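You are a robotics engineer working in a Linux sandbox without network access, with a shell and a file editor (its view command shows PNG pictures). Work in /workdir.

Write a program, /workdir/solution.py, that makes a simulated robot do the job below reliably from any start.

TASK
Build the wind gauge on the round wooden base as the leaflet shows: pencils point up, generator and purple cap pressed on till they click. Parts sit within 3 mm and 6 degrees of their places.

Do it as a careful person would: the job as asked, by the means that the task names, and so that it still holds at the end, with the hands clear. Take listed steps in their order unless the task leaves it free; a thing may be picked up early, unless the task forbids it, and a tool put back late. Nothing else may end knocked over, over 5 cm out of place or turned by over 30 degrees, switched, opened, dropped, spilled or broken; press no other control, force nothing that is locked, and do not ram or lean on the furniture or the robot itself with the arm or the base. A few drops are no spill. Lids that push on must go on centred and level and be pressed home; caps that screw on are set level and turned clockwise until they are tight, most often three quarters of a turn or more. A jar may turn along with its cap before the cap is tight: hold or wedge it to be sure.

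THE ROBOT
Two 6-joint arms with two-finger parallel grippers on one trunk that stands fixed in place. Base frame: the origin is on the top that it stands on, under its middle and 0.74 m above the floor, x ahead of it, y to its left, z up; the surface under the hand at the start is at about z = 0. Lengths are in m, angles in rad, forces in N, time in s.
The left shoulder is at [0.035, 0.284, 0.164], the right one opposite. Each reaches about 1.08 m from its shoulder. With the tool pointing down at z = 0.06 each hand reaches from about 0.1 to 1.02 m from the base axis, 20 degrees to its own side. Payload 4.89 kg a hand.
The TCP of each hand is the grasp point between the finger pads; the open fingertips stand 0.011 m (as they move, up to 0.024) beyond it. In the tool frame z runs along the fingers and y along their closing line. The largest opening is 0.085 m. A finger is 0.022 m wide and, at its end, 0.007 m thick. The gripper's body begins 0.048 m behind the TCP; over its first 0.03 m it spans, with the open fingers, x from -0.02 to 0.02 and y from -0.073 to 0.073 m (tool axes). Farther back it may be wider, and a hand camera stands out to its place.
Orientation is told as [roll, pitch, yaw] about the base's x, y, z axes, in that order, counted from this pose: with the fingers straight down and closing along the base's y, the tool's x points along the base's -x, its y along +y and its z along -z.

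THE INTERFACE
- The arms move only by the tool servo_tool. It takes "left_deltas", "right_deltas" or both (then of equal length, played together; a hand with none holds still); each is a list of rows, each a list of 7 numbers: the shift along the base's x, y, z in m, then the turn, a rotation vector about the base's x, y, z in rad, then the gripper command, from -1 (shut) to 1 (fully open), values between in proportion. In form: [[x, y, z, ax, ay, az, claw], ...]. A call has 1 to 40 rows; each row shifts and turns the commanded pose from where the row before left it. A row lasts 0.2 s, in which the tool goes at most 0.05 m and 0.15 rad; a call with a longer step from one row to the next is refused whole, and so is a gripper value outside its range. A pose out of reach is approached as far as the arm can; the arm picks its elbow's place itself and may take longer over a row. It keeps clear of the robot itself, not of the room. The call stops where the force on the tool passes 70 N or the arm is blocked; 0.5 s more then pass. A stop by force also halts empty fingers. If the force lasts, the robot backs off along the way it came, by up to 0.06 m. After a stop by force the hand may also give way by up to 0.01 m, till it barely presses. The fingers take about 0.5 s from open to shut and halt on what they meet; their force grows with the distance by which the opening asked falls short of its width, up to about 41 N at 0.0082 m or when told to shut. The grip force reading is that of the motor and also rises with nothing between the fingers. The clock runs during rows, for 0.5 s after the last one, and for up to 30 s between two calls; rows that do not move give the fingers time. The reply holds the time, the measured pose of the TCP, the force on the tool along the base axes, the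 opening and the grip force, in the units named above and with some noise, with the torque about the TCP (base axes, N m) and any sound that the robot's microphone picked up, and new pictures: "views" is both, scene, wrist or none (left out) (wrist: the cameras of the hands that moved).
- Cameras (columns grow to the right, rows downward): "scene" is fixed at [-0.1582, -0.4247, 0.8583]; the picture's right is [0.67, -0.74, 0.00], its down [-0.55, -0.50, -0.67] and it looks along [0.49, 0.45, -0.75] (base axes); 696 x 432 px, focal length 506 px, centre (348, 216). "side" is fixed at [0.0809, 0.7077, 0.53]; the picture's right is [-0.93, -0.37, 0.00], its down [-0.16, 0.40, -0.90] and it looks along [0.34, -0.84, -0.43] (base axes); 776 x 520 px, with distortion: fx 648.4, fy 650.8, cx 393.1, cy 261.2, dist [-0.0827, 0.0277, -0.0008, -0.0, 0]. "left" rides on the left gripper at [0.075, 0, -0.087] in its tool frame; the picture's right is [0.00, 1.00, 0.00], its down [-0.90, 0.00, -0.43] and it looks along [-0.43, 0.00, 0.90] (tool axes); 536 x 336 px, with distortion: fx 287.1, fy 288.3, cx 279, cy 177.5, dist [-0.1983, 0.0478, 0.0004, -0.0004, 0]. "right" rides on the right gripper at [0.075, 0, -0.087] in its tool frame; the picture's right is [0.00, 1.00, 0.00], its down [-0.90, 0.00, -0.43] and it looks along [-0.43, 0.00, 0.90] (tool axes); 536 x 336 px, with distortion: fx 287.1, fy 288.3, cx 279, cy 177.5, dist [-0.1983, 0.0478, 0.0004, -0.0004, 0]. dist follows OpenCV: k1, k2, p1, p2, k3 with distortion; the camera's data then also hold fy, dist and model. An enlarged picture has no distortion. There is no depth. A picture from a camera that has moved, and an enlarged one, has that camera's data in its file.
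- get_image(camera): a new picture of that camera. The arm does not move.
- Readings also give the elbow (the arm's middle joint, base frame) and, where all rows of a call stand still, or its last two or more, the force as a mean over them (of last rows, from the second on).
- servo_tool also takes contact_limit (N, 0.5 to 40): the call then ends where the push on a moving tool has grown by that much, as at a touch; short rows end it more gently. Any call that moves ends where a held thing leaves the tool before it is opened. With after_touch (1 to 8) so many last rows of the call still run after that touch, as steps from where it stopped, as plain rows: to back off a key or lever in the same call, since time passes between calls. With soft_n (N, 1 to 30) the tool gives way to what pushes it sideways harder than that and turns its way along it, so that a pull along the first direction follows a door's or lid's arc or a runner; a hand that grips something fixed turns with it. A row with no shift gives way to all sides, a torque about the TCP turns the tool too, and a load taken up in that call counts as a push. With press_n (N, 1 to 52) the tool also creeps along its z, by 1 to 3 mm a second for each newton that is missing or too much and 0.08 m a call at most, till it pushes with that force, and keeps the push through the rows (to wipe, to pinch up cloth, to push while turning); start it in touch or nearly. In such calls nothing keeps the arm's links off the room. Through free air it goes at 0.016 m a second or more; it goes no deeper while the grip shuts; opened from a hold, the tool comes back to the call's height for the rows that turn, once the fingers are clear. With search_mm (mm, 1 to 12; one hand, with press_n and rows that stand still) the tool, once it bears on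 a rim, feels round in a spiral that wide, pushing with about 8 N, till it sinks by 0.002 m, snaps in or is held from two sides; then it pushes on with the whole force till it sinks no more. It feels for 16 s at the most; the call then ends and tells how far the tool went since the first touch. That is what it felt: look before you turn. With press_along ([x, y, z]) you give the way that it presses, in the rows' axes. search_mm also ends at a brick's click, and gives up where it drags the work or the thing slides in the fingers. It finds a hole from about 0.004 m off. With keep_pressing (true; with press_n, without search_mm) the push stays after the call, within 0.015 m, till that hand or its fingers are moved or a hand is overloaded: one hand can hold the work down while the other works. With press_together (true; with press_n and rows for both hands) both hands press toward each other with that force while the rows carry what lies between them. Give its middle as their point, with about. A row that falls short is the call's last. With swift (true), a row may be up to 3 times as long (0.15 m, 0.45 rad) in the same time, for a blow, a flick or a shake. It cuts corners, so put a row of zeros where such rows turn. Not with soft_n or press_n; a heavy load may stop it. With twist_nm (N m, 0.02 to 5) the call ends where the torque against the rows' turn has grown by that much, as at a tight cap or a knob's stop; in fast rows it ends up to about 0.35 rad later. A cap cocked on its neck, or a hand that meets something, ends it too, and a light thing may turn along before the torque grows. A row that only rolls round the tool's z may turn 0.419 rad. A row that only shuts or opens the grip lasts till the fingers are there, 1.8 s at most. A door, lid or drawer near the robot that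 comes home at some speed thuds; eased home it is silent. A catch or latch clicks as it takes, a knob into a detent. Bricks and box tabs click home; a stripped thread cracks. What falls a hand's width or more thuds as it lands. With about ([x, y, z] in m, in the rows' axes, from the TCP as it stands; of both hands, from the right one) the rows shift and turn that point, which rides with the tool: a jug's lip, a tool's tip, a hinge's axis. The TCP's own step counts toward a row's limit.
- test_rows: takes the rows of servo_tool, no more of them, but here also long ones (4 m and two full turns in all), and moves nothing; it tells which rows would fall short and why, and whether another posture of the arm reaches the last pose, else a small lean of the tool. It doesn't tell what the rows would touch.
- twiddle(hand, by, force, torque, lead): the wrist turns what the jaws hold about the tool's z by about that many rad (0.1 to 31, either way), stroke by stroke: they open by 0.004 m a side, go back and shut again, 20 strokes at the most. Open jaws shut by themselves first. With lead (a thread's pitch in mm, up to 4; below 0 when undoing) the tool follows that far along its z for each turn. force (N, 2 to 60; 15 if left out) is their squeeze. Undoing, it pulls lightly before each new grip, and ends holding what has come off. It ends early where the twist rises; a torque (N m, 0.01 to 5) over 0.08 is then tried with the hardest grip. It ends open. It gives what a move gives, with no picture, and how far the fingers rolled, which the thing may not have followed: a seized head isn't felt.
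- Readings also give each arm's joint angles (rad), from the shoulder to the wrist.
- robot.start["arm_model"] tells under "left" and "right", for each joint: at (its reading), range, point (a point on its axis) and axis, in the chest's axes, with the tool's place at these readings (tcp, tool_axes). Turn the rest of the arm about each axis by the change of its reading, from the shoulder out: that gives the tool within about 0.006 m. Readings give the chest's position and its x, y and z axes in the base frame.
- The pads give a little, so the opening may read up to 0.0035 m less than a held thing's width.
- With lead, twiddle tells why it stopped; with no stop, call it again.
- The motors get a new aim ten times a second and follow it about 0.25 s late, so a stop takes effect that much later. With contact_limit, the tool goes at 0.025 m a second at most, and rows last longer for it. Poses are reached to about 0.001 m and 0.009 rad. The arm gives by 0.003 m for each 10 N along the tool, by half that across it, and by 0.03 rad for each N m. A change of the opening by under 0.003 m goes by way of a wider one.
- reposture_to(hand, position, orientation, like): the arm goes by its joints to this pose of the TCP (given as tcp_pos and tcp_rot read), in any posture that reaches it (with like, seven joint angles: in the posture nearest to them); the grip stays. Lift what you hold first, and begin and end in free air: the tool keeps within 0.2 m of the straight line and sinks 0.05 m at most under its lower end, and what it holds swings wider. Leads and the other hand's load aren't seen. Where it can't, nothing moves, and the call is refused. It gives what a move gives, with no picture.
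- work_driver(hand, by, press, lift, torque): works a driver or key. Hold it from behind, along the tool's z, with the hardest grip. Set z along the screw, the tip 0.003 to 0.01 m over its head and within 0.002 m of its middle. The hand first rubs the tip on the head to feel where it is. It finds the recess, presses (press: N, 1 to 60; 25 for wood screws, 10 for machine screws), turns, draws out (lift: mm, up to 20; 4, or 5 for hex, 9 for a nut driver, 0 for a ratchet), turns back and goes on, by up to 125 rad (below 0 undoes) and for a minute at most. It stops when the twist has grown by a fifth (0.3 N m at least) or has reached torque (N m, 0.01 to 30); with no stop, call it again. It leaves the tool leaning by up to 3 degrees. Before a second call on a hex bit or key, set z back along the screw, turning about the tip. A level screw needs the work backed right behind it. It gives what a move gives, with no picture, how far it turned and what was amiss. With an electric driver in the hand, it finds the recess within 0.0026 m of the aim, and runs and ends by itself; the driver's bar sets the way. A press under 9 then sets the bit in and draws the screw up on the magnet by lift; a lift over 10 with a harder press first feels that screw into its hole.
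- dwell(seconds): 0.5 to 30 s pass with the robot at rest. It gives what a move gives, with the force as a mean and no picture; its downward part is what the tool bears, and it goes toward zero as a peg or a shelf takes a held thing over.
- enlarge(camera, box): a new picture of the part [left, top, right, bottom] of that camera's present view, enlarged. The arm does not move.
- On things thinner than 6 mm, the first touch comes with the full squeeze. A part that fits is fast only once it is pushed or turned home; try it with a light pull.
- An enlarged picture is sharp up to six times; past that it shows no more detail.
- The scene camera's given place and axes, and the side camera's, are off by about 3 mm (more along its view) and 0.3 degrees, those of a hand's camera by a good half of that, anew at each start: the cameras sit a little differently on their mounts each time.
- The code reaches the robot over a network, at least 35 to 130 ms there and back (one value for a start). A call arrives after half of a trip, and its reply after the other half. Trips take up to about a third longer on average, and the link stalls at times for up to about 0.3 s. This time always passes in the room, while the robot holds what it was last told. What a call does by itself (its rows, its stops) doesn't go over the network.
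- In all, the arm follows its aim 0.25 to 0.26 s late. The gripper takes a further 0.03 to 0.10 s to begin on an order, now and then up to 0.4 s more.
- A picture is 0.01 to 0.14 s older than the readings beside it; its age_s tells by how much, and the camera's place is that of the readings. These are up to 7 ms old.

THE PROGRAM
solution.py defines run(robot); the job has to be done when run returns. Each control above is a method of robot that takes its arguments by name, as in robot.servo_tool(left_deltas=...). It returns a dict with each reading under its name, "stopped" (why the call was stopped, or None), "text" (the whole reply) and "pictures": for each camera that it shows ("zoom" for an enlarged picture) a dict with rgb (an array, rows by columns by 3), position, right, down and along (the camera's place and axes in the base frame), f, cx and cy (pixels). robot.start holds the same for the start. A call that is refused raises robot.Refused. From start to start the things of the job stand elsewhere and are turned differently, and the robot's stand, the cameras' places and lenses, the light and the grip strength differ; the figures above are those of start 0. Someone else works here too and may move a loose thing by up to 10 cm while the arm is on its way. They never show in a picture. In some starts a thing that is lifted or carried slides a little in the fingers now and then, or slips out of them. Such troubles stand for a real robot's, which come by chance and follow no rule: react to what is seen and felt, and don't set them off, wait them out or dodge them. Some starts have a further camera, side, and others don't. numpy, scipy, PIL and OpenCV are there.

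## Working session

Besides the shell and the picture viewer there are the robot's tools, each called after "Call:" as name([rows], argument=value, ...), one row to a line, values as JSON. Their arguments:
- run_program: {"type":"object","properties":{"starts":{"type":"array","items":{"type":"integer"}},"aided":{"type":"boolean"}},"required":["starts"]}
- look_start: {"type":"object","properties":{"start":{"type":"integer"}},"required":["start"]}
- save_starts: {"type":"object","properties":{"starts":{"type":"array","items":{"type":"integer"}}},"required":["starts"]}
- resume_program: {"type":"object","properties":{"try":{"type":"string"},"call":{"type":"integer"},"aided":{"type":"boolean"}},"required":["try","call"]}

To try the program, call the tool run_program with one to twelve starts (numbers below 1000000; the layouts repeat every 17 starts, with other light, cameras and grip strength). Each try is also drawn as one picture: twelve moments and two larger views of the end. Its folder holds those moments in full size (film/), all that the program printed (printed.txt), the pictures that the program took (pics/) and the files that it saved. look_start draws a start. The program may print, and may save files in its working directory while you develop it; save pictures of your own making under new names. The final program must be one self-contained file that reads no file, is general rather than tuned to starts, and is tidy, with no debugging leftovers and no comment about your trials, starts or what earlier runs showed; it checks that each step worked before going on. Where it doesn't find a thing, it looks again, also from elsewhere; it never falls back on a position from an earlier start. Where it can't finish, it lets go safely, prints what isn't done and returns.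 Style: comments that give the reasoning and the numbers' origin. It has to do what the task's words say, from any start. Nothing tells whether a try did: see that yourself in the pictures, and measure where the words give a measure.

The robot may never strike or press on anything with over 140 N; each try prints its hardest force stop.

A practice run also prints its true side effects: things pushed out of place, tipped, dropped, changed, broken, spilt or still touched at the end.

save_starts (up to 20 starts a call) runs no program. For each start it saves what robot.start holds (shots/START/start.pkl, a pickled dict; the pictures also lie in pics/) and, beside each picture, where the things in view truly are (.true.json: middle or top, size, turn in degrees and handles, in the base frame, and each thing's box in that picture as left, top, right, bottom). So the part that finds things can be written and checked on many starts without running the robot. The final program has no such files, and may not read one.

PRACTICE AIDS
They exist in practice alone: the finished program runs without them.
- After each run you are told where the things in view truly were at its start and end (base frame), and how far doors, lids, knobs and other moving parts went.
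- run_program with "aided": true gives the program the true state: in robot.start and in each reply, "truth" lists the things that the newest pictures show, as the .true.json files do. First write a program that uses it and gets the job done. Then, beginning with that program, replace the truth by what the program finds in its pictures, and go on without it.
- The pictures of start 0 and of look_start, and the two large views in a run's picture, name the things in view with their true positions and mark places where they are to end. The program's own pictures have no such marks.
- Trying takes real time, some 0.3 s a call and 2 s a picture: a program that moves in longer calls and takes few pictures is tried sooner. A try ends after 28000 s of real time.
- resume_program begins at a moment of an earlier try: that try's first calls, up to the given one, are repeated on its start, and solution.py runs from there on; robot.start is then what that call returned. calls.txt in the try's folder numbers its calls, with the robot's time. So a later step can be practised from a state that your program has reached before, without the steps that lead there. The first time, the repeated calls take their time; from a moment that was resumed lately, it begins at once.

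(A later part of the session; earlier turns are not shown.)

Call:
run_program(starts=[68,70,71,73,75,76,77,78,80,82,83,84], aided=true)

```text
start 68: the program ran to its end; ended at 1667 s after 816 calls; force stops 0; side effects: none; picture: runs/031_start68/film.png
truly, at the start (base frame, m): half pencil middle [0.27, 0.07, 0.056], turned -90.0 degrees; spacer sleeve middle [0.205, 0.123, 0.032], turned 16.0 degrees; half pencil middle [0.325, 0.07, 0.056], turned -70.0 degrees; spacer sleeve middle [0.408, 0.084, 0.032], turned -20.0 degrees; half pencil middle [0.38, 0.07, 0.056], turned -50.0 degrees; spacer sleeve middle [0.427, -0.027, 0.032], turned -112.0 degrees; tower deck middle [0.206, -0.015, 0.022], turned 102.0 degrees; rotor hub middle [0.442, -0.253, 0.021], turned 98.0 degrees; wind scoop middle [0.241, -0.291, 0.019], turned -40.0 degrees; wind scoop middle [0.213, -0.121, 0.016], turned 4.0 degrees; wind scoop middle [0.152, -0.294, 0.007], turned 1.0 degrees; wind scoop middle [0.458, -0.156, 0.019], turned 87.0 degrees; locking disc middle [0.12, -0.213, 0.004], turned -59.0 degrees; small generator middle [0.301, -0.173, 0.043], turned -163.0 degrees; spindle cap middle [0.314, -0.27, 0.02], turned 68.0 degrees; wind gauge leaflet middle [0.605, -0.09, 0.133], turned -92.0 degrees
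truly, at the end (base frame, m): half pencil middle [0.319, -0.076, 0.068], turned -120.0 degrees; spacer sleeve middle [0.319, -0.076, 0.064], turned -22.0 degrees; half pencil middle [0.318, -0.013, 0.068], turned -73.0 degrees; spacer sleeve middle [0.318, -0.014, 0.064], turned -21.0 degrees; half pencil middle [0.372, -0.045, 0.068], turned -62.0 degrees; spacer sleeve middle [0.373, -0.045, 0.064], turned -139.0 degrees; tower deck middle [0.332, -0.053, 0.094], turned 150.0 degrees; rotor hub middle [0.336, -0.045, 0.128], turned 87.0 degrees; wind scoop middle [0.329, -0.088, 0.128], turned -93.0 degrees; wind scoop middle [0.379, -0.052, 0.128], turned -3.0 degrees; wind scoop middle [0.293, -0.038, 0.128], turned 177.0 degrees; wind scoop middle [0.344, -0.002, 0.128], turned 87.0 degrees; locking disc middle [0.336, -0.045, 0.141], turned -99.0 degrees; small generator middle [0.336, -0.045, 0.123], turned -160.0 degrees; spindle cap middle [0.336, -0.045, 0.153], turned 31.0 degrees; tower base middle [0.336, -0.045, 0.028], turned -90.0 degrees
generator: generator slipped out of left hand
scoop 1: fingers did not close on scoop as planned
done 15

start 70: the program ran to its end; ended at 1658 s after 798 calls; force stops 0; side effects: none; picture: runs/031_start70/film.png
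truly, at the start (base frame, m): half pencil middle [0.27, 0.27, 0.056], turned -90.0 degrees; spacer sleeve middle [0.422, 0.341, 0.032], turned -92.0 degrees; half pencil middle [0.325, 0.27, 0.056], turned -70.0 degrees; spacer sleeve middle [0.231, 0.137, 0.032], turned 128.0 degrees; half pencil middle [0.38, 0.27, 0.056], turned -50.0 degrees; spacer sleeve middle [0.295, 0.436, 0.032], turned -9.0 degrees; tower deck middle [0.154, 0.281, 0.014], turned 134.0 degrees; rotor hub middle [0.47, -0.117, 0.021], turned -157.0 degrees; wind scoop middle [0.412, 0.076, 0.019], turned 154.0 degrees; wind scoop middle [0.19, 0.038, 0.015], turned -9.0 degrees; wind scoop middle [0.181, -0.056, 0.011], turned 141.0 degrees; wind scoop middle [0.273, -0.054, 0.019], turned 142.0 degrees; locking disc middle [0.157, -0.187, 0.004], turned -139.0 degrees; small generator middle [0.174, 0.145, 0.031], turned -168.0 degrees; spindle cap middle [0.437, 0.016, 0.02], turned 145.0 degrees; safety goggles middle [0.61, 0.775, 0.037], turned -70.0 degrees
truly, at the end (base frame, m): half pencil middle [0.318, 0.124, 0.068], turned -99.0 degrees; spacer sleeve middle [0.317, 0.187, 0.064], turned -86.0 degrees; half pencil middle [0.318, 0.187, 0.068], turned -73.0 degrees; spacer sleeve middle [0.372, 0.157, 0.064], turned 113.0 degrees; half pencil middle [0.372, 0.156, 0.068], turned -59.0 degrees; spacer sleeve middle [0.318, 0.124, 0.064], turned -50.0 degrees; tower deck middle [0.331, 0.164, 0.094], turned 31.0 degrees; rotor hub middle [0.335, 0.156, 0.128], turned -175.0 degrees; wind scoop middle [0.334, 0.112, 0.128], turned -85.0 degrees; wind scoop middle [0.379, 0.155, 0.128], turned 5.0 degrees; wind scoop middle [0.291, 0.157, 0.128], turned -175.0 degrees;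 wind scoop middle [0.336, 0.2, 0.128], turned 95.0 degrees; locking disc middle [0.335, 0.156, 0.141], turned -72.0 degrees; small generator middle [0.335, 0.156, 0.123], turned 166.0 degrees; spindle cap middle [0.335, 0.156, 0.153], turned 158.0 degrees; tower base middle [0.336, 0.156, 0.028], turned -90.0 degrees
done 15

start 71: the program ran to its end; ended at 1473 s after 756 calls; force stops 0; side effects: none; picture: runs/031_start71/film.png
truly, at the start (base frame, m): half pencil middle [0.27, 0.07, 0.056], turned -90.0 degrees; spacer sleeve middle [0.431, -0.06, 0.032], turned 160.0 degrees; half pencil middle [0.325, 0.07, 0.056], turned -70.0 degrees; spacer sleeve middle [0.422, -0.159, 0.032], turned 46.0 degrees; half pencil middle [0.38, 0.07, 0.056], turned -50.0 degrees; spacer sleeve middle [0.276, 0.2, 0.032], turned 1.0 degrees; tower deck middle [0.334, 0.213, 0.022], turned -90.0 degrees; rotor hub middle [0.185, -0.186, 0.016], turned 96.0 degrees; wind scoop middle [0.458, 0.105, 0.019], turned 99.0 degrees; wind scoop middle [0.2, -0.105, 0.015], turned 10.0 degrees; wind scoop middle [0.31, -0.199, 0.019], turned 50.0 degrees; wind scoop middle [0.25, -0.26, 0.019], turned -157.0 degrees; locking disc middle [0.177, -0.3, 0.004], turned -176.0 degrees; small generator middle [0.448, -0.198, 0.043], turned 165.0 degrees; spindle cap middle [0.312, -0.283, 0.02], turned -85.0 degrees; wind gauge leaflet middle [0.588, 0.008, 0.133], turned -92.0 degrees
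truly, at the end (base frame, m): half pencil middle [0.319, -0.075, 0.068], turned -118.0 degrees; spacer sleeve middle [0.373, -0.044, 0.064], turned 160.0 degrees; half pencil middle [0.319, -0.013, 0.068], turned -58.0 degrees; spacer sleeve middle [0.319, -0.013, 0.064], turned 63.0 degrees; half pencil middle [0.373, -0.044, 0.068], turned -55.0 degrees; spacer sleeve middle [0.319, -0.075, 0.064], turned -21.0 degrees; tower deck middle [0.347, -0.043, 0.094], turned -90.0 degrees; rotor hub middle [0.338, -0.043, 0.128], turned 94.0 degrees; wind scoop middle [0.336, -0.087, 0.128], turned -86.0 degrees; wind scoop middle [0.34, 0.0, 0.128], turned 94.0 degrees; wind scoop middle [0.382, -0.045, 0.128], turned 4.0 degrees; wind scoop middle [0.294, -0.041, 0.128], turned -176.0 degrees; locking disc middle [0.338, -0.043, 0.141], turned -47.0 degrees; small generator middle [0.338, -0.043, 0.123], turned -158.0 degrees; spindle cap middle [0.338, -0.043, 0.153], turned -136.0 degrees; tower base middle [0.337, -0.045, 0.028], turned -90.0 degrees
done 15

start 73: the program ran to its end; ended at 1749 s after 832 calls; force stops 0; side effects: none; picture: runs/031_start73/film.png
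truly, at the start (base frame, m): half pencil middle [0.27, 0.32, 0.056], turned -90.0 degrees; spacer sleeve middle [0.393, 0.486, 0.032], turned 80.0 degrees; half pencil middle [0.325, 0.32, 0.056], turned -70.0 degrees; spacer sleeve middle [0.302, 0.349, 0.032], turned -48.0 degrees; half pencil middle [0.38, 0.32, 0.056], turned -50.0 degrees; spacer sleeve middle [0.458, 0.122, 0.032], turned -33.0 degrees; tower deck middle [0.334, 0.463, 0.022], turned -90.0 degrees; rotor hub middle [0.303, 0.088, 0.021], turned -59.0 degrees; wind scoop middle [0.385, 0.094, 0.02], turned -106.0 degrees; wind scoop middle [0.413, 0.024, 0.019], turned 179.0 degrees; wind scoop middle [0.193, 0.279, 0.015], turned 62.0 degrees; wind scoop middle [0.355, -0.042, 0.022], turned -173.0 degrees; locking disc middle [0.159, 0.023, 0.004], turned -129.0 degrees; small generator middle [0.211, -0.036, 0.043], turned -179.0 degrees; spindle cap middle [0.419, -0.089, 0.02], turned 159.0 degrees; pink wiping cloth middle [0.276, 0.708, 0.026], its own corners [[0.311, 0.62, 0.014], [0.299, 0.691, 0.005], [0.241, 0.831, 0.046], [0.314, 0.649, 0.037]], 24% lying open
truly, at the end (base frame, m): half pencil middle [0.318, 0.174, 0.068], turned -88.0 degrees; spacer sleeve middle [0.319, 0.174, 0.064], turned 31.0 degrees; half pencil middle [0.319, 0.237, 0.068], turned -82.0 degrees; spacer sleeve middle [0.319, 0.237, 0.064], turned -65.0 degrees; half pencil middle [0.373, 0.206, 0.068], turned -62.0 degrees; spacer sleeve middle [0.373, 0.206, 0.064], turned -19.0 degrees; tower deck middle [0.333, 0.198, 0.094], turned 150.0 degrees; rotor hub middle [0.337, 0.206, 0.128], turned 0.0 degrees; wind scoop middle [0.333, 0.163, 0.128], turned -90.0 degrees; wind scoop middle [0.342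, 0.25, 0.128], turned 90.0 degrees; wind scoop middle [0.381, 0.202, 0.128], turned 0.0 degrees; wind scoop middle [0.294, 0.211, 0.128], turned -180.0 degrees; locking disc middle [0.337, 0.206, 0.141], turned 144.0 degrees; small generator middle [0.337, 0.206, 0.123], turned -137.0 degrees; spindle cap middle [0.337, 0.206, 0.153], turned -174.0 degrees; tower base middle [0.336, 0.205, 0.028], turned -90.0 degrees
scoop 2: fingers did not close on scoop as planned
scoop 4: scoop had to be moved to get a grip on it
scoop 4: scoop had to be moved to get a grip on it
done 15

start 75: the program ran to its end; ended at 1501 s after 742 calls; force stops 0; side effects: none; picture: runs/031_start75/film.png
truly, at the start (base frame, m): half pencil middle [0.27, 0.17, 0.056], turned -90.0 degrees; spacer sleeve middle [0.161, 0.044, 0.02], turned 173.0 degrees; half pencil middle [0.325, 0.17, 0.056], turned -70.0 degrees; spacer sleeve middle [0.424, 0.188, 0.032], turned -115.0 degrees; half pencil middle [0.38, 0.17, 0.056], turned -50.0 degrees; spacer sleeve middle [0.459, 0.106, 0.032], turned -32.0 degrees; tower deck middle [0.186, 0.191, 0.02], turned -42.0 degrees; rotor hub middle [0.236, 0.036, 0.021], turned 117.0 degrees; wind scoop middle [0.233, -0.17, 0.019], turned -62.0 degrees; wind scoop middle [0.152, -0.028, 0.007], turned -132.0 degrees; wind scoop middle [0.277, -0.055, 0.019], turned 112.0 degrees; wind scoop middle [0.436, -0.221, 0.02], turned -178.0 degrees; locking disc middle [0.415, -0.155, 0.016], turned 114.0 degrees; small generator middle [0.232, 0.104, 0.043], turned 3.0 degrees; spindle cap middle [0.334, -0.095, 0.02], turned -27.0 degrees; wind gauge leaflet middle [0.599, -0.033, 0.133], turned -90.0 degrees
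truly, at the end (base frame, m): half pencil middle [0.319, 0.025, 0.068], turned -108.0 degrees; spacer sleeve middle [0.318, 0.025, 0.064], turned 159.0 degrees; half pencil middle [0.319, 0.088, 0.068], turned -87.0 degrees; spacer sleeve middle [0.319, 0.087, 0.064], turned -114.0 degrees; half pencil middle [0.373, 0.056, 0.068], turned -45.0 degrees; spacer sleeve middle [0.372, 0.057, 0.064], turned -22.0 degrees; tower deck middle [0.347, 0.057, 0.094], turned -90.0 degrees; rotor hub middle [0.338, 0.057, 0.128], turned 90.0 degrees; wind scoop middle [0.333, 0.014, 0.128], turned -90.0 degrees; wind scoop middle [0.343, 0.101, 0.128], turned 90.0 degrees; wind scoop middle [0.381, 0.053, 0.128], turned 0.0 degrees; wind scoop middle [0.294, 0.062, 0.128], turned -180.0 degrees; locking disc middle [0.338, 0.057, 0.141], turned 84.0 degrees; small generator middle [0.338, 0.057, 0.123], turned -3.0 degrees; spindle cap middle [0.338, 0.057, 0.153], turned -68.0 degrees; tower base middle [0.336, 0.056, 0.028], turned -90.0 degrees
done 15

start 76: the program ran to its end; ended at 1580 s after 779 calls; force stops 0; side effects: none; picture: runs/031_start76/film.png
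truly, at the start (base frame, m): half pencil middle [0.27, 0.27, 0.056], turned -90.0 degrees; spacer sleeve middle [0.23, 0.08, 0.032], turned -115.0 degrees; half pencil middle [0.325, 0.27, 0.056], turned -70.0 degrees; spacer sleeve middle [0.41, 0.294, 0.032], turned 136.0 degrees; half pencil middle [0.38, 0.27, 0.056], turned -50.0 degrees; spacer sleeve middle [0.379, 0.024, 0.032], turned -126.0 degrees; tower deck middle [0.334, 0.413, 0.022], turned -90.0 degrees; rotor hub middle [0.269, -0.134, 0.021], turned -101.0 degrees; wind scoop middle [0.297, 0.0, 0.019], turned 92.0 degrees; wind scoop middle [0.369, -0.02, 0.033], turned -1.0 degrees; wind scoop middle [0.419, -0.077, 0.019], turned -37.0 degrees; wind scoop middle [0.169, -0.088, 0.007], turned -121.0 degrees; locking disc middle [0.238, 0.166, 0.016], turned 10.0 degrees; small generator middle [0.177, 0.048, 0.031], turned -36.0 degrees; spindle cap middle [0.18, 0.0, 0.008], turned 90.0 degrees; wind gauge leaflet middle [0.59, 0.218, 0.133], turned -87.0 degrees
truly, at the end (base frame, m): half pencil middle [0.317, 0.125, 0.068], turned -105.0 degrees; spacer sleeve middle [0.318, 0.187, 0.064], turned -110.0 degrees; half pencil middle [0.318, 0.187, 0.068], turned -71.0 degrees; spacer sleeve middle [0.317, 0.125, 0.064], turned 129.0 degrees; half pencil middle [0.372, 0.156, 0.068], turned -64.0 degrees; spacer sleeve middle [0.372, 0.156, 0.064], turned -117.0 degrees; tower deck middle [0.345, 0.157, 0.094], turned -90.0 degrees; rotor hub middle [0.336, 0.157, 0.128], turned 2.0 degrees; wind scoop middle [0.333, 0.113, 0.128], turned -88.0 degrees; wind scoop middle [0.38, 0.154, 0.128], turned 2.0 degrees; wind scoop middle [0.339, 0.201, 0.128], turned 92.0 degrees; wind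 scoop middle [0.292, 0.16, 0.128], turned -178.0 degrees; locking disc middle [0.336, 0.157, 0.141], turned -135.0 degrees; small generator middle [0.336, 0.157, 0.123], turned -156.0 degrees; spindle cap middle [0.336, 0.157, 0.153], turned -146.0 degrees; safety goggles middle [0.61, 0.775, 0.037], turned -70.0 degrees
deck: deck is not where it was seen
done 15

start 77: the program ran to its end; ended at 3171 s after 1707 calls; force stops 0; side effects: none; picture: runs/031_start77/film.png
truly, at the start (base frame, m): half pencil middle [0.27, 0.32, 0.056], turned -90.0 degrees; spacer sleeve middle [0.348, 0.357, 0.032], turned 72.0 degrees; half pencil middle [0.325, 0.32, 0.056], turned -70.0 degrees; spacer sleeve middle [0.28, 0.289, 0.032], turned 150.0 degrees; half pencil middle [0.38, 0.32, 0.056], turned -50.0 degrees; spacer sleeve middle [0.429, 0.246, 0.032], turned -40.0 degrees; tower deck middle [0.2, 0.313, 0.022], turned -5.0 degrees; rotor hub middle [0.232, 0.176, 0.021], turned -178.0 degrees; wind scoop middle [0.428, 0.068, 0.019], turned -83.0 degrees; wind scoop middle [0.174, 0.05, 0.011], turned -168.0 degrees; wind scoop middle [0.182, 0.142, 0.007], turned 97.0 degrees; wind scoop middle [0.448, -0.032, 0.019], turned 105.0 degrees; locking disc middle [0.299, -0.019, 0.016], turned -113.0 degrees; small generator middle [0.444, 0.191, 0.043], turned -26.0 degrees; spindle cap middle [0.237, 0.094, 0.02], turned -27.0 degrees; blue wiping cloth middle [0.295, 0.85, 0.023], its own corners [[0.339, 0.833, 0.005], [0.283, 0.759, 0.006], [0.28, 0.888, 0.035], [0.353, 0.936, 0.017]], 24% lying open
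truly, at the end (base frame, m): half pencil middle [0.319, 0.176, 0.068], turned -89.0 degrees; spacer sleeve middle [0.319, 0.175, 0.064], turned 66.0 degrees; half pencil middle [0.32, 0.238, 0.068], turned -109.0 degrees; spacer sleeve middle [0.32, 0.238, 0.064], turned 133.0 degrees; half pencil middle [0.374, 0.206, 0.068], turned -48.0 degrees; spacer sleeve middle [0.374, 0.206, 0.064], turned -53.0 degrees; tower deck middle [0.334, 0.215, 0.094], turned 29.0 degrees; rotor hub middle [0.338, 0.208, 0.128], turned -179.0 degrees; wind scoop middle [0.334, 0.164, 0.128], turned -89.0 degrees; wind scoop middle [0.342, 0.251, 0.128], turned 91.0 degrees; wind scoop middle [0.382, 0.204, 0.128], turned 1.0 degrees; wind scoop middle [0.294, 0.212, 0.128], turned -179.0 degrees; locking disc middle [0.338, 0.208, 0.141], turned 78.0 degrees; small generator middle [0.338, 0.208, 0.123], turned -17.0 degrees; spindle cap middle [0.338, 0.208, 0.153], turned -17.0 degrees; safety goggles middle [0.61, 0.825, 0.037], turned -70.0 degrees
scoop 1: scoop slipped out of left hand
scoop 1: scoop slipped out of right hand
disc: disc does not go in
disc: disc does not go in
disc: disc does not go in
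disc: disc does not go in
disc: disc has been moved
disc: list.remove(x): x not in list
disc: disc does not go in
disc: disc slipped out of right hand
disc: disc does not go in
disc: disc does not go in
disc: disc does not go in
done 15

start 78: the program ran to its end; ended at 1803 s after 827 calls; force stops 0; side effects: none; picture: runs/031_start78/film.png
truly, at the start (base frame, m): half pencil middle [0.27, 0.32, 0.056], turned -90.0 degrees; spacer sleeve middle [0.187, 0.373, 0.02], turned -122.0 degrees; half pencil middle [0.325, 0.32, 0.056], turned -70.0 degrees; spacer sleeve middle [0.164, 0.291, 0.007], turned -88.0 degrees; half pencil middle [0.38, 0.32, 0.056], turned -50.0 degrees; spacer sleeve middle [0.217, 0.226, 0.032], turned -159.0 degrees; tower deck middle [0.334, 0.463, 0.022], turned -90.0 degrees; rotor hub middle [0.272, -0.04, 0.021], turned 104.0 degrees; wind scoop middle [0.368, -0.006, 0.019], turned -14.0 degrees; wind scoop middle [0.152, -0.108, 0.011], turned -144.0 degrees; wind scoop middle [0.134, 0.011, 0.007], turned -106.0 degrees; wind scoop middle [0.231, 0.156, 0.019], turned 57.0 degrees; locking disc middle [0.44, 0.064, 0.016], turned -164.0 degrees; small generator middle [0.16, 0.11, 0.031], turned -159.0 degrees; spindle cap middle [0.313, 0.05, 0.02], turned 161.0 degrees; wind gauge leaflet middle [0.604, 0.14, 0.133], turned -95.0 degrees
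truly, at the end (base frame, m): half pencil middle [0.318, 0.175, 0.068], turned -91.0 degrees; spacer sleeve middle [0.318, 0.175, 0.064], turned 165.0 degrees; half pencil middle [0.318, 0.238, 0.068], turned -99.0 degrees; spacer sleeve middle [0.317, 0.238, 0.064], turned -52.0 degrees; half pencil middle [0.372, 0.207, 0.068], turned -49.0 degrees; spacer sleeve middle [0.372, 0.207, 0.064], turned -176.0 degrees; tower deck middle [0.346, 0.207, 0.094], turned -89.0 degrees; rotor hub middle [0.337, 0.207, 0.128], turned -180.0 degrees; wind scoop middle [0.332, 0.164, 0.128], turned -90.0 degrees; wind scoop middle [0.293, 0.212, 0.128], turned -180.0 degrees; wind scoop middle [0.342, 0.251, 0.128], turned 90.0 degrees; wind scoop middle [0.381, 0.203, 0.128], turned 0.0 degrees; locking disc middle [0.337, 0.207, 0.141], turned -144.0 degrees; small generator middle [0.337, 0.207, 0.123], turned -168.0 degrees; spindle cap middle [0.337, 0.207, 0.153], turned -139.0 degrees; tower base middle [0.335, 0.206, 0.028], turned -90.0 degrees
scoop 4: there is no clear way for left hand
scoop 4: there is no clear way for left hand
scoop 4: scoop slipped out of left hand
done 15

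start 80: the program ran to its end; ended at 1606 s after 775 calls; force stops 0; side effects: none; picture: runs/031_start80/film.png
truly, at the start (base frame, m): half pencil middle [0.27, 0.07, 0.056], turned -90.0 degrees; spacer sleeve middle [0.206, 0.008, 0.032], turned -7.0 degrees; half pencil middle [0.325, 0.07, 0.056], turned -70.0 degrees; spacer sleeve middle [0.418, 0.017, 0.032], turned 162.0 degrees; half pencil middle [0.38, 0.07, 0.056], turned -50.0 degrees; spacer sleeve middle [0.22, -0.124, 0.032], turned 69.0 degrees; tower deck middle [0.334, 0.213, 0.022], turned -90.0 degrees; rotor hub middle [0.228, -0.244, 0.021], turned 170.0 degrees; wind scoop middle [0.19, -0.289, 0.011], turned 139.0 degrees; wind scoop middle [0.405, -0.168, 0.019], turned -121.0 degrees; wind scoop middle [0.295, -0.166, 0.019], turned 19.0 degrees; wind scoop middle [0.145, -0.198, 0.007], turned -113.0 degrees; locking disc middle [0.22, -0.038, 0.016], turned 54.0 degrees; small generator middle [0.157, -0.15, 0.031], turned 87.0 degrees; spindle cap middle [0.46, -0.14, 0.02], turned 147.0 degrees; wind gauge leaflet middle [0.608, 0.029, 0.133], turned -94.0 degrees
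truly, at the end (base frame, m): half pencil middle [0.32, -0.077, 0.068], turned -86.0 degrees; spacer sleeve middle [0.32, -0.015, 0.064], turned -19.0 degrees; half pencil middle [0.32, -0.015, 0.068], turned -75.0 degrees; spacer sleeve middle [0.374, -0.045, 0.064], turned 145.0 degrees; half pencil middle [0.374, -0.045, 0.068], turned -69.0 degrees; spacer sleeve middle [0.32, -0.077, 0.064], turned 89.0 degrees; tower deck middle [0.348, -0.046, 0.094], turned -89.0 degrees; rotor hub middle [0.339, -0.046, 0.128], turned -87.0 degrees; wind scoop middle [0.337, -0.09, 0.128], turned -87.0 degrees; wind scoop middle [0.342, -0.002, 0.128], turned 93.0 degrees; wind scoop middle [0.383, -0.049, 0.128], turned 3.0 degrees; wind scoop middle [0.296, -0.044, 0.128], turned -177.0 degrees; locking disc middle [0.339, -0.046, 0.141], turned -62.0 degrees; small generator middle [0.339, -0.046, 0.123], turned 112.0 degrees; spindle cap middle [0.339, -0.046, 0.153], turned 135.0 degrees; wind gauge leaflet middle [0.608, 0.029, 0.133], turned -94.0 degrees
done 15

start 82: the program ran to its end; ended at 1408 s after 718 calls; force stops 0; side effects: none; picture: runs/031_start82/film.png
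truly, at the start (base frame, m): half pencil middle [0.27, 0.22, 0.056], turned -90.0 degrees; spacer sleeve middle [0.178, 0.148, 0.02], turned -112.0 degrees; half pencil middle [0.325, 0.22, 0.056], turned -70.0 degrees; spacer sleeve middle [0.16, 0.192, 0.02], turned 163.0 degrees; half pencil middle [0.38, 0.22, 0.056], turned -50.0 degrees; spacer sleeve middle [0.262, 0.264, 0.032], turned -28.0 degrees; tower deck middle [0.334, 0.363, 0.022], turned -90.0 degrees; rotor hub middle [0.243, -0.11, 0.021], turned 85.0 degrees; wind scoop middle [0.163, 0.04, 0.007], turned 34.0 degrees; wind scoop middle [0.357, 0.028, 0.019], turned 174.0 degrees; wind scoop middle [0.161, -0.054, 0.007], turned -147.0 degrees; wind scoop middle [0.411, -0.157, 0.019], turned -47.0 degrees; locking disc middle [0.44, -0.032, 0.016], turned -6.0 degrees; small generator middle [0.438, 0.134, 0.043], turned 140.0 degrees; spindle cap middle [0.377, -0.019, 0.02], turned 78.0 degrees; wind gauge leaflet middle [0.613, 0.051, 0.133], turned -87.0 degrees
truly, at the end (base frame, m): half pencil middle [0.318, 0.076, 0.068], turned -107.0 degrees; spacer sleeve middle [0.318, 0.138, 0.064], turned -114.0 degrees; half pencil middle [0.318, 0.138, 0.068], turned -106.0 degrees; spacer sleeve middle [0.318, 0.075, 0.064], turned 137.0 degrees; half pencil middle [0.372, 0.106, 0.068], turned -44.0 degrees; spacer sleeve middle [0.372, 0.106, 0.064], turned -39.0 degrees; tower deck middle [0.346, 0.107, 0.094], turned -91.0 degrees; rotor hub middle [0.337, 0.107, 0.128], turned 88.0 degrees; wind scoop middle [0.33, 0.064, 0.128], turned -92.0 degrees; wind scoop middle [0.38, 0.101, 0.128], turned -2.0 degrees; wind scoop middle [0.343, 0.151, 0.128], turned 88.0 degrees; wind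 scoop middle [0.294, 0.114, 0.128], turned 178.0 degrees; locking disc middle [0.337, 0.108, 0.141], turned -23.0 degrees; small generator middle [0.337, 0.107, 0.123], turned 158.0 degrees; spindle cap middle [0.337, 0.107, 0.153], turned 147.0 degrees; wind gauge leaflet middle [0.613, 0.051, 0.133], turned -87.0 degrees
done 15

start 83: the program ran to its end; ended at 1931 s after 869 calls; force stops 0; side effects: none; picture: runs/031_start83/film.png
truly, at the start (base frame, m): half pencil middle [0.27, 0.07, 0.056], turned -90.0 degrees; spacer sleeve middle [0.424, 0.131, 0.032], turned -138.0 degrees; half pencil middle [0.325, 0.07, 0.056], turned -70.0 degrees; spacer sleeve middle [0.227, 0.09, 0.032], turned 81.0 degrees; half pencil middle [0.38, 0.07, 0.056], turned -50.0 degrees; spacer sleeve middle [0.428, -0.111, 0.032], turned -13.0 degrees; tower deck middle [0.334, 0.213, 0.022], turned -90.0 degrees; rotor hub middle [0.185, -0.377, 0.017], turned -17.0 degrees; wind scoop middle [0.401, -0.196, 0.019], turned -22.0 degrees; wind scoop middle [0.183, -0.234, 0.008], turned -93.0 degrees; wind scoop middle [0.273, -0.274, 0.019], turned -101.0 degrees; wind scoop middle [0.506, -0.331, 0.007], turned 60.0 degrees; locking disc middle [0.21, -0.072, 0.016], turned -63.0 degrees; small generator middle [0.439, 0.078, 0.043], turned -44.0 degrees; spindle cap middle [0.416, -0.233, 0.02], turned -19.0 degrees; tower base middle [0.335, -0.045, 0.028], turned -90.0 degrees
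truly, at the end (base frame, m): half pencil middle [0.318, -0.076, 0.068], turned -98.0 degrees; spacer sleeve middle [0.318, -0.076, 0.064], turned -154.0 degrees; half pencil middle [0.318, -0.014, 0.068], turned -74.0 degrees; spacer sleeve middle [0.318, -0.013, 0.064], turned 63.0 degrees; half pencil middle [0.372, -0.045, 0.068], turned -62.0 degrees; spacer sleeve middle [0.372, -0.044, 0.064], turned -21.0 degrees; tower deck middle [0.346, -0.046, 0.094], turned -90.0 degrees; rotor hub middle [0.337, -0.046, 0.128], turned 89.0 degrees; wind scoop middle [0.331, -0.089, 0.128], turned -91.0 degrees; wind scoop middle [0.342, -0.002, 0.128], turned 89.0 degrees; wind scoop middle [0.38, -0.051, 0.128], turned -1.0 degrees; wind scoop middle [0.506, -0.331, 0.007], turned 60.0 degrees; locking disc middle [0.21, -0.072, 0.016], turned -63.0 degrees; small generator middle [0.337, -0.046, 0.123], turned -57.0 degrees; spindle cap middle [0.416, -0.233, 0.02], turned -19.0 degrees; tower base middle [0.336, -0.044, 0.028], turned -90.0 degrees
scoop 4: scoop had to be moved to get a grip on it
scoop 4: scoop had to be moved to get a grip on it
scoop 4: scoop had to be moved to get a grip on it
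scoop 4: scoop had to be moved to get a grip on it
scoop 4: scoop had to be moved to get a grip on it
scoop 4: scoop had to be moved to get a grip on it
scoop 4: scoop had to be moved to get a grip on it
scoop 4: scoop had to be moved to get a grip on it
scoop 4: scoop had to be moved to get a grip on it
scoop 4: scoop had to be moved to get a grip on it
scoop 4: scoop had to be moved to get a grip on it
scoop 4: scoop had to be moved to get a grip on it
scoop 4: scoop had to be moved to get a grip on it
scoop 4: scoop had to be moved to get a grip on it
scoop 4: scoop had to be moved to get a grip on it
scoop 4: scoop had to be moved to get a grip on it
scoop 4: scoop had to be moved to get a grip on it
scoop 4: scoop had to be moved to get a grip on it
scoop 4: scoop had to be moved to get a grip on it
scoop 4: scoop had to be moved to get a grip on it
scoop 4: scoop had to be moved to get a grip on it
scoop 4: scoop had to be moved to get a grip on it
scoop 4: scoop had to be moved to get a grip on it
scoop 4: scoop had to be moved to get a grip on it
scoop 4: scoop had to be moved to get a grip on it
done 12

start 84: the program ran to its end; ended at 1563 s after 777 calls; force stops 0; side effects: none; picture: runs/031_start84/film.png
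truly, at the start (base frame, m): half pencil middle [0.27, 0.17, 0.056], turned -90.0 degrees; spacer sleeve middle [0.293, 0.141, 0.032], turned 21.0 degrees; half pencil middle [0.325, 0.17, 0.056], turned -70.0 degrees; spacer sleeve middle [0.24, 0.001, 0.032], turned 137.0 degrees; half pencil middle [0.38, 0.17, 0.056], turned -50.0 degrees; spacer sleeve middle [0.434, -0.111, 0.032], turned 101.0 degrees; tower deck middle [0.187, 0.219, 0.02], turned -178.0 degrees; rotor hub middle [0.179, -0.001, 0.015], turned 6.0 degrees; wind scoop middle [0.407, -0.069, 0.019], turned -29.0 degrees; wind scoop middle [0.281, -0.138, 0.019], turned -36.0 degrees; wind scoop middle [0.44, -0.193, 0.019], turned 95.0 degrees; wind scoop middle [0.173, -0.082, 0.007], turned 62.0 degrees; locking disc middle [0.231, -0.182, 0.016], turned -135.0 degrees; small generator middle [0.14, -0.13, 0.012], turned 93.0 degrees; spindle cap middle [0.302, -0.233, 0.02], turned 160.0 degrees; wind gauge leaflet middle [0.617, 0.006, 0.133], turned -91.0 degrees
truly, at the end (base frame, m): half pencil middle [0.319, 0.023, 0.068], turned -103.0 degrees; spacer sleeve middle [0.373, 0.056, 0.064], turned -16.0 degrees; half pencil middle [0.319, 0.086, 0.068], turned -72.0 degrees; spacer sleeve middle [0.319, 0.087, 0.064], turned 107.0 degrees; half pencil middle [0.373, 0.055, 0.068], turned -59.0 degrees; spacer sleeve middle [0.319, 0.023, 0.064], turned 105.0 degrees; tower deck middle [0.333, 0.047, 0.094], turned 150.0 degrees; rotor hub middle [0.338, 0.054, 0.128], turned 2.0 degrees; wind scoop middle [0.334, 0.011, 0.128], turned -88.0 degrees; wind scoop middle [0.381, 0.051, 0.128], turned 2.0 degrees; wind scoop middle [0.294, 0.058, 0.128], turned -178.0 degrees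; wind scoop middle [0.341, 0.098, 0.128], turned 92.0 degrees; locking disc middle [0.337, 0.054, 0.141], turned -45.0 degrees; small generator middle [0.338, 0.055, 0.123], turned 60.0 degrees; spindle cap middle [0.338, 0.055, 0.153], turned 165.0 degrees; wind gauge leaflet middle [0.617, 0.006, 0.133], turned -91.0 degrees
hub: hub is not where it was seen
done 15
```

```bash
cd /workdir; grep -n "SETBACK\|^=====" runs/031_start83/log.txt | cut -c1-120 | tail -32 | head -12; L=$(grep -n "===== scoop 4" runs/031_start83/log.txt | cut -d: -f1); sed -n "$L,+60p" runs/031_start83/log.txt | grep -v TEXT | cut -c1-190; ls runs/031_start83/ck*
```

```text
641:===== deck call 373 pics 122 real 1312 in calls 911
715:===== generator call 414 pics 133 real 1460 in calls 1030
795:===== hub call 455 pics 143 real 1582 in calls 1134
866:===== scoop 1 call 494 pics 155 real 1719 in calls 1254
949:===== scoop 2 call 539 pics 167 real 1871 in calls 1376
1053:===== scoop 3 call 595 pics 182 real 2070 in calls 1547
1152:===== scoop 4 call 648 pics 195 real 2237 in calls 1696
1171:  SETBACK the scoop had to be moved to get a grip on it
1192:  SETBACK the scoop had to be moved to get a grip on it
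1217:  SETBACK the scoop had to be moved to get a grip on it
1242:  SETBACK the scoop had to be moved to get a grip on it
1260:  SETBACK the scoop had to be moved to get a grip on it
===== scoop 4 call 648 pics 195 real 2237 in calls 1696
 > scan
 > scan
 > inspect
   #649 t1267.0 r 17r d[ 131.18 -265.64  -72.26] c0.04 {} -> [ 468.2 -295.8  128.4] F[-0.01, -0.49, 0.04] op43.9 
   rec651_181_white at[ 506.05 -331.39    6.27] tilt88 ev174 like[0.81] err0.8 t1.0
   rec653_182_white at[ 484.9  -340.33   23.89] tilt21 ev-61 like[0.17] err28.6 t1.0
   rec653_183_metal at[ 445.37 -337.31   29.13] tilt82 ev7 like[0.39] err324.7 t0.5
   rec653_184_black at[ 472.81 -353.88   29.19] tilt98 ev41 like[0.79] err385.6 t0.4
   #654 t1276.0 r 16r d[-274.26  107.76  267.97] c0.04 {} -> [ 193.7 -188.   396.5] F[-0.63, -0.48, 0.23] op43.9 
   #655 t1281.2 l 23r d[  20.36 -371.34  -96.22] c0.04 {} -> [ 447.3 -333.4  126.9] F[0.01, -0.39, 0.07] op43.9 
   rec657_185_white at[ 505.94 -331.17    6.73] tilt90 ev386 like[0.79 0.8 ] err0.3 t4.3
 plan inf 1.0s
 > loosen
  SETBACK the scoop had to be moved to get a grip on it
 > scan
 > scan
 > inspect
   #659 t1296.5 l 29r d[  6.53   1.59 -47.03] c0.04 {} -> [ 455.4 -332.3   79.7] F[0.01, 0.05, 0.05] op43.9 
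   rec661_186_white at[ 506.22 -331.24    6.7 ] tilt89 ev142 like[0.77] err0.4 t1.0
   rec663_187_white at[ 472.65 -245.76   27.07] tilt17 ev-82 like[0.] err87.6 t1.1
   rec663_188_metal at[ 474.52 -225.11   28.58] tilt77 ev-47 like[0.12] err244.8 t0.4
   rec663_189_black at[ 483.96 -210.41   33.99] tilt101 ev-28 like[0.] err307.5 t0.3
   #664 t1307.5 l 26r d[ 18.25 502.73 122.09] c0.04 {} -> [472.9 170.6 202.5] F[0.17, 0.15, -0.21] op43.9 
   #665 t1311.4 r 17r d[ 259.33  -54.17 -309.12] c0.04 {} -> [ 453.1 -242.    88.2] F[0.4, 0.27, -0.15] op43.9 
   #666 t1317.6 l 28r d[-283.23 -243.44  133.05] c0.04 {} -> [189.8 -73.1 335.4] F[0.42, -0.27, 0.06] op43.9 
   rec668_190_white at[ 506.14 -331.19    6.66] tilt90 ev309 like[0.76 0.77] err0.4 t6.5
 plan inf 1.2s
 > loosen
  SETBACK the scoop had to be moved to get a grip on it
 > scan
 > scan
 > inspect
   #670 t1335.9 r 34r d[-457.32   99.83  153.75] c0.04 {} -> [  -5.2 -142.5  242.1] F[-0.65, 0.26, 0.03] op43.9 
   #671 t1340.1 l 18r d[ 264.29 -258.79 -255.76] c0.04 {} -> [ 454.7 -332.1   78.7] F[0.43, -0.3, -0.43] op43.9 
   #672 t1342.1 r 7r d[147.69  -5.31  -0.35] c0.04 {} -> [ 143.6 -148.6  240.3] F[0.85, -0.33, 0.03] op43.9 
   rec674_191_white at[ 506.45 -331.      6.8 ] tilt88 ev140 like[0.76] err0.5 t1.2
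   rec676_192_white at[ 473.21 -267.16   33.62] tilt6 ev-91 like[0.] err76.5 t1.6
   rec676_193_metal at[ 485.3  -240.18   28.88] tilt103 ev-26 like[0.21] err261.8 t0.4
   rec676_194_black at[ 474.16 -267.07   28.53] tilt101 ev-26 like[0.] err328.6 t0.3
   #677 t1354.3 l 30r d[ 19.05 502.33 123.19] c0.04 {} -> [473.6 170.  201.8] F[-0.37, 0.22, -0.12] op43.9 
   #678 t1358.5 r 18r d[ 309.63  -93.16 -152.8 ] c0.04 {} -> [ 453.2 -240.6   87.4] F[0.09, 0.44, -0.04] op43.9 
   #679 t1365.4 l 32r d[-283.73 -242.94  133.65] c0.04 {} -> [189.2 -72.8 335.5] F[-0.02, -0.39, 0.7] op43.9 
runs/031_start83/ck_115.pkl
runs/031_start83/ck_158.pkl
runs/031_start83/ck_199.pkl
runs/031_start83/ck_243.pkl
runs/031_start83/ck_286.pkl
runs/031_start83/ck_329.pkl
runs/031_start83/ck_373.pkl
runs/031_start83/ck_414.pkl
runs/031_start83/ck_455.pkl
runs/031_start83/ck_494.pkl
runs/031_start83/ck_539.pkl
runs/031_start83/ck_595.pkl
runs/031_start83/ck_648.pkl
runs/031_start83/ck_867.pkl
```

```bash
cd /workdir && grep -n "SETBACK\|^=====" runs/031_start77/log.txt | cut -c1-120 | tail -22
```

```text
309:===== sleeve 3 call 296 pics 94 real 1478 in calls 869
351:===== deck call 335 pics 105 real 1592 in calls 971
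395:===== generator call 376 pics 116 real 1754 in calls 1110
445:===== hub call 417 pics 126 real 1901 in calls 1234
486:===== scoop 1 call 455 pics 137 real 2040 in calls 1361
513:  SETBACK the scoop slipped out of the left hand
546:  SETBACK the scoop slipped out of the right hand
604:===== scoop 2 call 552 pics 165 real 2387 in calls 1653
665:===== scoop 3 call 608 pics 179 real 2587 in calls 1833
728:===== scoop 4 call 665 pics 192 real 2739 in calls 1964
788:===== disc call 720 pics 205 real 2866 in calls 2076
863:  SETBACK the disc does not go in
947:  SETBACK the disc does not go in
1035:  SETBACK the disc does not go in
1122:  SETBACK the disc does not go in
1153:  SETBACK the disc has been moved
1271:  SETBACK the disc does not go in
1277:  SETBACK the disc slipped out of the right hand
1349:  SETBACK the disc does not go in
1437:  SETBACK the disc does not go in
1521:  SETBACK the disc does not go in
1584:===== cap call 1656 pics 467 real 5231 in calls 4223
```

```bash
cd /workdir && sed -n 788,865p runs/031_start77/log.txt | grep -v TEXT | cut -c1-200
```

```text
===== disc call 720 pics 205 real 2866 in calls 2076
 > scan
 > scan
 > inspect
   #721 t1523.8 r 9r d[ -28.15  -54.37 -158.35] c0.04 {} -> [315.6 -16.5  99.6] F[0.2, -0.24, -0.34] op43.9 
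   rec723_176_black at[298.4  -18.47  15.47] tilt1 ev120 like[0.92] err1.0 t0.5
   #725 t1531.2 r 21r d[-40.66  -3.9    0.1 ] c0.04 {} -> [275.1 -20.1  98.3] F[0.12, 0.09, 0.15] op43.9 
   rec727_177_black at[298.49 -18.67  16.18] tilt1 ev206 like[0.83 0.84] err0.6 t2.1
 plan 1.8 2.2s
     right w34 lean1 az-155 tip[-0.    0.    6.32] gap4 so0.04 c0.2+1.5
     right w34 lean1 az-150 tip[-0.    0.    6.32] gap4 so0.04 c0.2+1.5
 > pick
   #729 t1540.5 r 14r d[ 23.52   0.67 -21.07] c0.04 {} -> [298.9 -20.5  78. ] F[-0.17, -0.2, -0.06] op43.9 
   fit731_178_disc moved[ 0.21  0.07  0.03 -0.4   0.27  0.  ] at[298.69 -18.54  12.21] tilt0.6 sc[0.89 0.92 0.72]
 > close_on
   #732 t1543.7 r 5r d[  0.17   1.56 -10.84] c-0.01 {'soft_n': 30, 'contact_limit': 5} -> [298.8 -18.8  67.3] F[0.6, 0.7, 0.4] op41.9 
   #733 t1546.1 r 9r d[  0.07   0.08 -30.04] c-0.01 {'soft_n': 30, 'contact_limit': 5} -> [298.8 -19.1  37.1] F[1.0, 0.3, 0.5] op41.9 
   #734 t1547.5 r 3r d[0. 0. 0.] c-0.60 {} -> [298.8 -19.   37.2] F[0.15, -0.17, -0.07] op34.2 
   #735 t1548.9 r 4r d[ 0.  0. 12.] c-0.60 {'soft_n': 30, 'contact_limit': 5} -> [299.2 -18.4  49.3] F[-0.1, -0.3, -0.2] op34.2 
   #736 t1550.5 r 5r d[ 0.  0. 35.] c-0.60 {'soft_n': 30} -> [299.  -18.9  84.2] F[-0.4, -0.2, -0.2] op34.2 
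 > bring
   #737 t1553.4 l 11r d[-219.45  -70.1    42.95] c0.04 {} -> [ 67.9 136.5 241.3] F[-1.06, -0.19, 0.02] op43.7 
   #738 t1557.2 r 16r d[ 34.77 224.27 137.25] c-0.60 {} -> [332.7 204.8 220.3] F[0.01, 0.49, -0.01] op33.4 
   #739 t1559.2 r 7r d[  1.16   1.05 -26.85] c-0.60 {'soft_n': 30, 'contact_limit': 5} -> [333.5 206.2 193.6] F[-0.5, -0.2, -0.3] op33.4 
 > take_aim
   #742 t1572.1 l 40r d[128.62 302.79  36.3 ] c0.04 {} -> [197.8 438.3 277.4] F[1.1, 0.9, 1.1] op43.7 
   #743 t1576.9 l 21r d[ 231.17 -162.49  -66.85] c0.04 {} -> [427.5 278.  210.5] F[-0.15, -0.42, 0.25] op43.7 
   fit746_179_disc moved[1.64 1.22 0.2  0.75 1.19 0.02] at[335.62 207.61 176.9 ] tilt178.0 sc[0.85 0.69]
   fit746_180_generator moved[-0.36  0.53 -0.   -0.52 -0.54 -0.01] at[333.99 208.17  91.97] tilt0.9 sc[0.   0.44]
 > insert
   #747 t1581.4 r 4r d[ -3.12   0.29 -10.49] c-0.60 {'soft_n': 30, 'contact_limit': 5} -> [331.  206.  183.4] F[-0.2, -0.3, 0.5] op33.4 
   #748 t1582.4 r 2r d[-0.32  0.39 -0.  ] c-0.60 {'press_n': 1} -> [330.2 207.1 182.3] F[-0.9, 0.7, 1.2] op33.4 
   #749 t1583.4 r 2r d[ 0.49 -0.7   0.  ] c-0.60 {'press_n': 1} -> [330.9 206.3 181.2] F[-0.1, 0.6, -0.3] op33.4 
   #750 t1585.2 r 6r d[ 0.01  0.   -0.6 ] c-0.60 {'press_n': 4} -> [330.9 206.5 179.3] F[-0.1, -1.1, 4.6] op33.4 
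   #751 t1587.0 r 6r d[ 0.01  0.   -0.6 ] c-0.60 {'press_n': 4} -> [330.9 206.5 179.3] F[-0.4, -0.1, 4.1] op33.4 
   fit755_181_disc moved[ 0.35 -0.07 -0.12  0.07 -0.37 -0.  ] at[333.62 207.79 162.43] tilt178.7 sc[0.83 0.87]
   #756 t1591.6 r 6r d[ 0.01  0.   -0.6 ] c-0.60 {'press_n': 8} -> [330.9 206.5 179.2] F[0.6, 0.0, 8.0] op33.4 
   fit760_182_disc moved[-0.03  0.11 -0.01  0.02 -0.04 -0.  ] at[333.65 207.83 162.34] tilt178.4 sc[0.82 0.86]
   #761 t1596.3 r 6r d[ 0.01  0.   -0.6 ] c-0.60 {'press_n': 14} -> [331.1 206.4 179.1] F[-1.7, 0.0, 13.5] op33.4 
   fit765_183_disc moved[-0.06 -0.01  0.05  0.1  -0.06  0.  ] at[333.93 207.75 162.3 ] tilt178.1 sc[0.83 0.83]
   #766 t1601.1 r 7r d[-0.27 -0.17 21.17] c-0.60 {'soft_n': 30} -> [330.7 206.1 193.1] F[0.5, -0.7, -0.3] op33.4 
 > take_aim
   #769 t1604.2 l 3r d[ 0.03 -0.33  0.02] c0.04 {} -> [427.6 277.5 210.5] F[0.03, -0.11, 0.23] op43.7 
   fit772_184_disc moved[-0.16  0.08  0.24 -0.41 -0.42 -0.01] at[333.07 207.44 176.32] tilt178.4 sc[0.83 0.9 ]
   fit772_185_generator moved[-0.27  0.11 -0.01 -0.13  0.08 -0.  ] at[333.72 208.28  91.96] tilt0.7 sc[ nan 0.42]
 > insert
   #773 t1608.6 r 4r d[ 0.09  0.44 -9.82] c-0.60 {'soft_n': 30, 'contact_limit': 5} -> [331.4 206.6 183. ] F[-0.6, 0.4, -0.3] op33.4 
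   #774 t1609.6 r 2r d[-0.71 -0.06  0.  ] c-0.60 {'press_n': 1} -> [330.7 206.1 182.1] F[0.3, -0.8, -0.2] op33.4 
   #775 t1610.6 r 2r d[ 0.    0.44 -0.01] c-0.60 {'press_n': 1} -> [330.1 206.5 180.5] F[0.1, 1.1, -0.1] op33.4 
   #776 t1611.6 r 2r d[0.62 0.05 0.02] c-0.60 {'press_n': 1} -> [330.9 206.9 180.8] F[0.0, 0.8, -0.5] op33.4 
   #777 t1613.4 r 6r d[ 0.01  0.   -0.6 ] c-0.60 {'press_n': 4} -> [331.  207.1 179.4] F[-0.7, -0.7, 4.0] op33.4 
   #778 t1615.2 r 6r d[ 0.01  0.   -0.6 ] c-0.60 {'press_n': 4} -> [331.  207.2 179.4] F[0.1, -0.1, 4.7] op33.4 
   fit782_186_disc moved[ 0.12  0.05 -0.28 -0.02 -0.28 -0.  ] at[333.49 208.64 162.51] tilt178.7 sc[0.89 0.87]
   #783 t1619.9 r 6r d[ 0.01  0.   -0.6 ] c-0.60 {'press_n': 8} -> [331.5 207.1 179.4] F[-1.4, 1.5, 7.9] op33.4 
   fit787_187_disc moved[ 0.07 -0.04  0.02  0.06  0.09  0.  ] at[333.57 208.5  162.53] tilt178.8 sc[0.87 0.88]
   #788 t1624.5 r 6r d[ 0.01  0.   -0.6 ] c-0.60 {'press_n': 14} -> [331.2 207.6 179.2] F[-0.5, -0.7, 14.1] op33.4 
   fit792_188_disc moved[-0.04 -0.01 -0.01  0.11 -0.04  0.  ] at[333.54 209.1  162.32] tilt178.6 sc[0.89 0.87]
   #793 t1629.4 r 7r d[-0.24 -0.12 21.14] c-0.60 {'soft_n': 30} -> [331.2 207.  193. ] F[0.0, -0.2, -1.0] op33.4 
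 > take_aim
   #796 t1632.3 l 3r d[ 0.11  1.24 -0.08] c0.04 {} -> [428.3 277.7 211. ] F[-0.01, 0.19, 0.0] op43.7 
   fit799_189_disc moved[-0.18 -0.04  0.21 -0.08  0.09 -0.  ] at[333.36 208.4  176.22] tilt179.1 sc[0.85 0.91]
   fit799_190_generator moved[ 0.05 -0.22 -0.   -0.    0.04  0.  ] at[333.77 208.07  91.96] tilt0.7 sc[nan 0.4]
 > insert
   #800 t1636.8 r 4r d[-0.33 -0.71 -9.76] c-0.60 {'soft_n': 30, 'contact_limit': 5} -> [330.9 205.8 183.4] F[0.8, 0.4, -0.2] op33.4 
   #801 t1637.8 r 2r d[-0.03  0.59  0.01] c-0.60 {'press_n': 1} -> [330.3 206.9 182.7] F[-0.3, -0.1, -0.1] op33.4 
   #802 t1638.8 r 2r d[ 0.58 -0.51 -0.01] c-0.60 {'press_n': 1} -> [331.8 206.2 181.5] F[0.2, -0.3, -0.4] op33.4 
   #803 t1639.8 r 2r d[-0.91  0.2   0.  ] c-0.60 {'press_n': 1} -> [330.5 206.8 181.2] F[0.1, 0.2, 0.9] op33.4 
   #804 t1641.6 r 6r d[ 0.01  0.   -0.6 ] c-0.60 {'press_n': 4} -> [330.4 207.  179.5] F[0.0, -0.8, 4.5] op33.4 
   #805 t1643.4 r 6r d[ 0.01  0.   -0.6 ] c-0.60 {'press_n': 4} -> [330.4 207.1 179.5] F[0.2, 0.0, 4.6] op33.4 
   fit809_191_disc moved[ 0.24  0.06 -0.31  0.15 -0.17  0.  ] at[332.72 208.38 162.5 ] tilt179.3 sc[0.87 0.85]
   #810 t1648.0 r 6r d[ 0.01  0.   -0.6 ] c-0.60 {'press_n': 8} -> [330.1 207.  179.4] F[0.6, -0.4, 8.8] op33.4 
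   fit814_192_disc moved[ 0.13  0.02 -0.   -0.02 -0.18 -0.  ] at[332.45 208.34 162.4 ] tilt179.1 sc[0.88 0.86]
   #815 t1652.7 r 6r d[ 0.01  0.   -0.6 ] c-0.60 {'press_n': 14} -> [330.5 207.3 179.3] F[-1.1, -0.9, 12.5] op33.4 
   fit819_193_disc moved[-0.18 -0.06  0.1   0.09  0.14  0.  ] at[332.9  208.69 162.4 ] tilt179.0 sc[0.9  0.85]
   #820 t1657.5 r 7r d[-0.22 -0.12 21.05] c-0.60 {'soft_n': 30} -> [330.4 206.6 194.2] F[0.4, -0.6, -0.3] op33.4 
  SETBACK the disc does not go in
   #821 t1658.7 r 3r d[ 0.  0. 20.] c-0.60 {'soft_n': 30} -> [330.2 206.5 214.2] F[0.1, 0.1, 0.0] op33.4 
 > put_down
```

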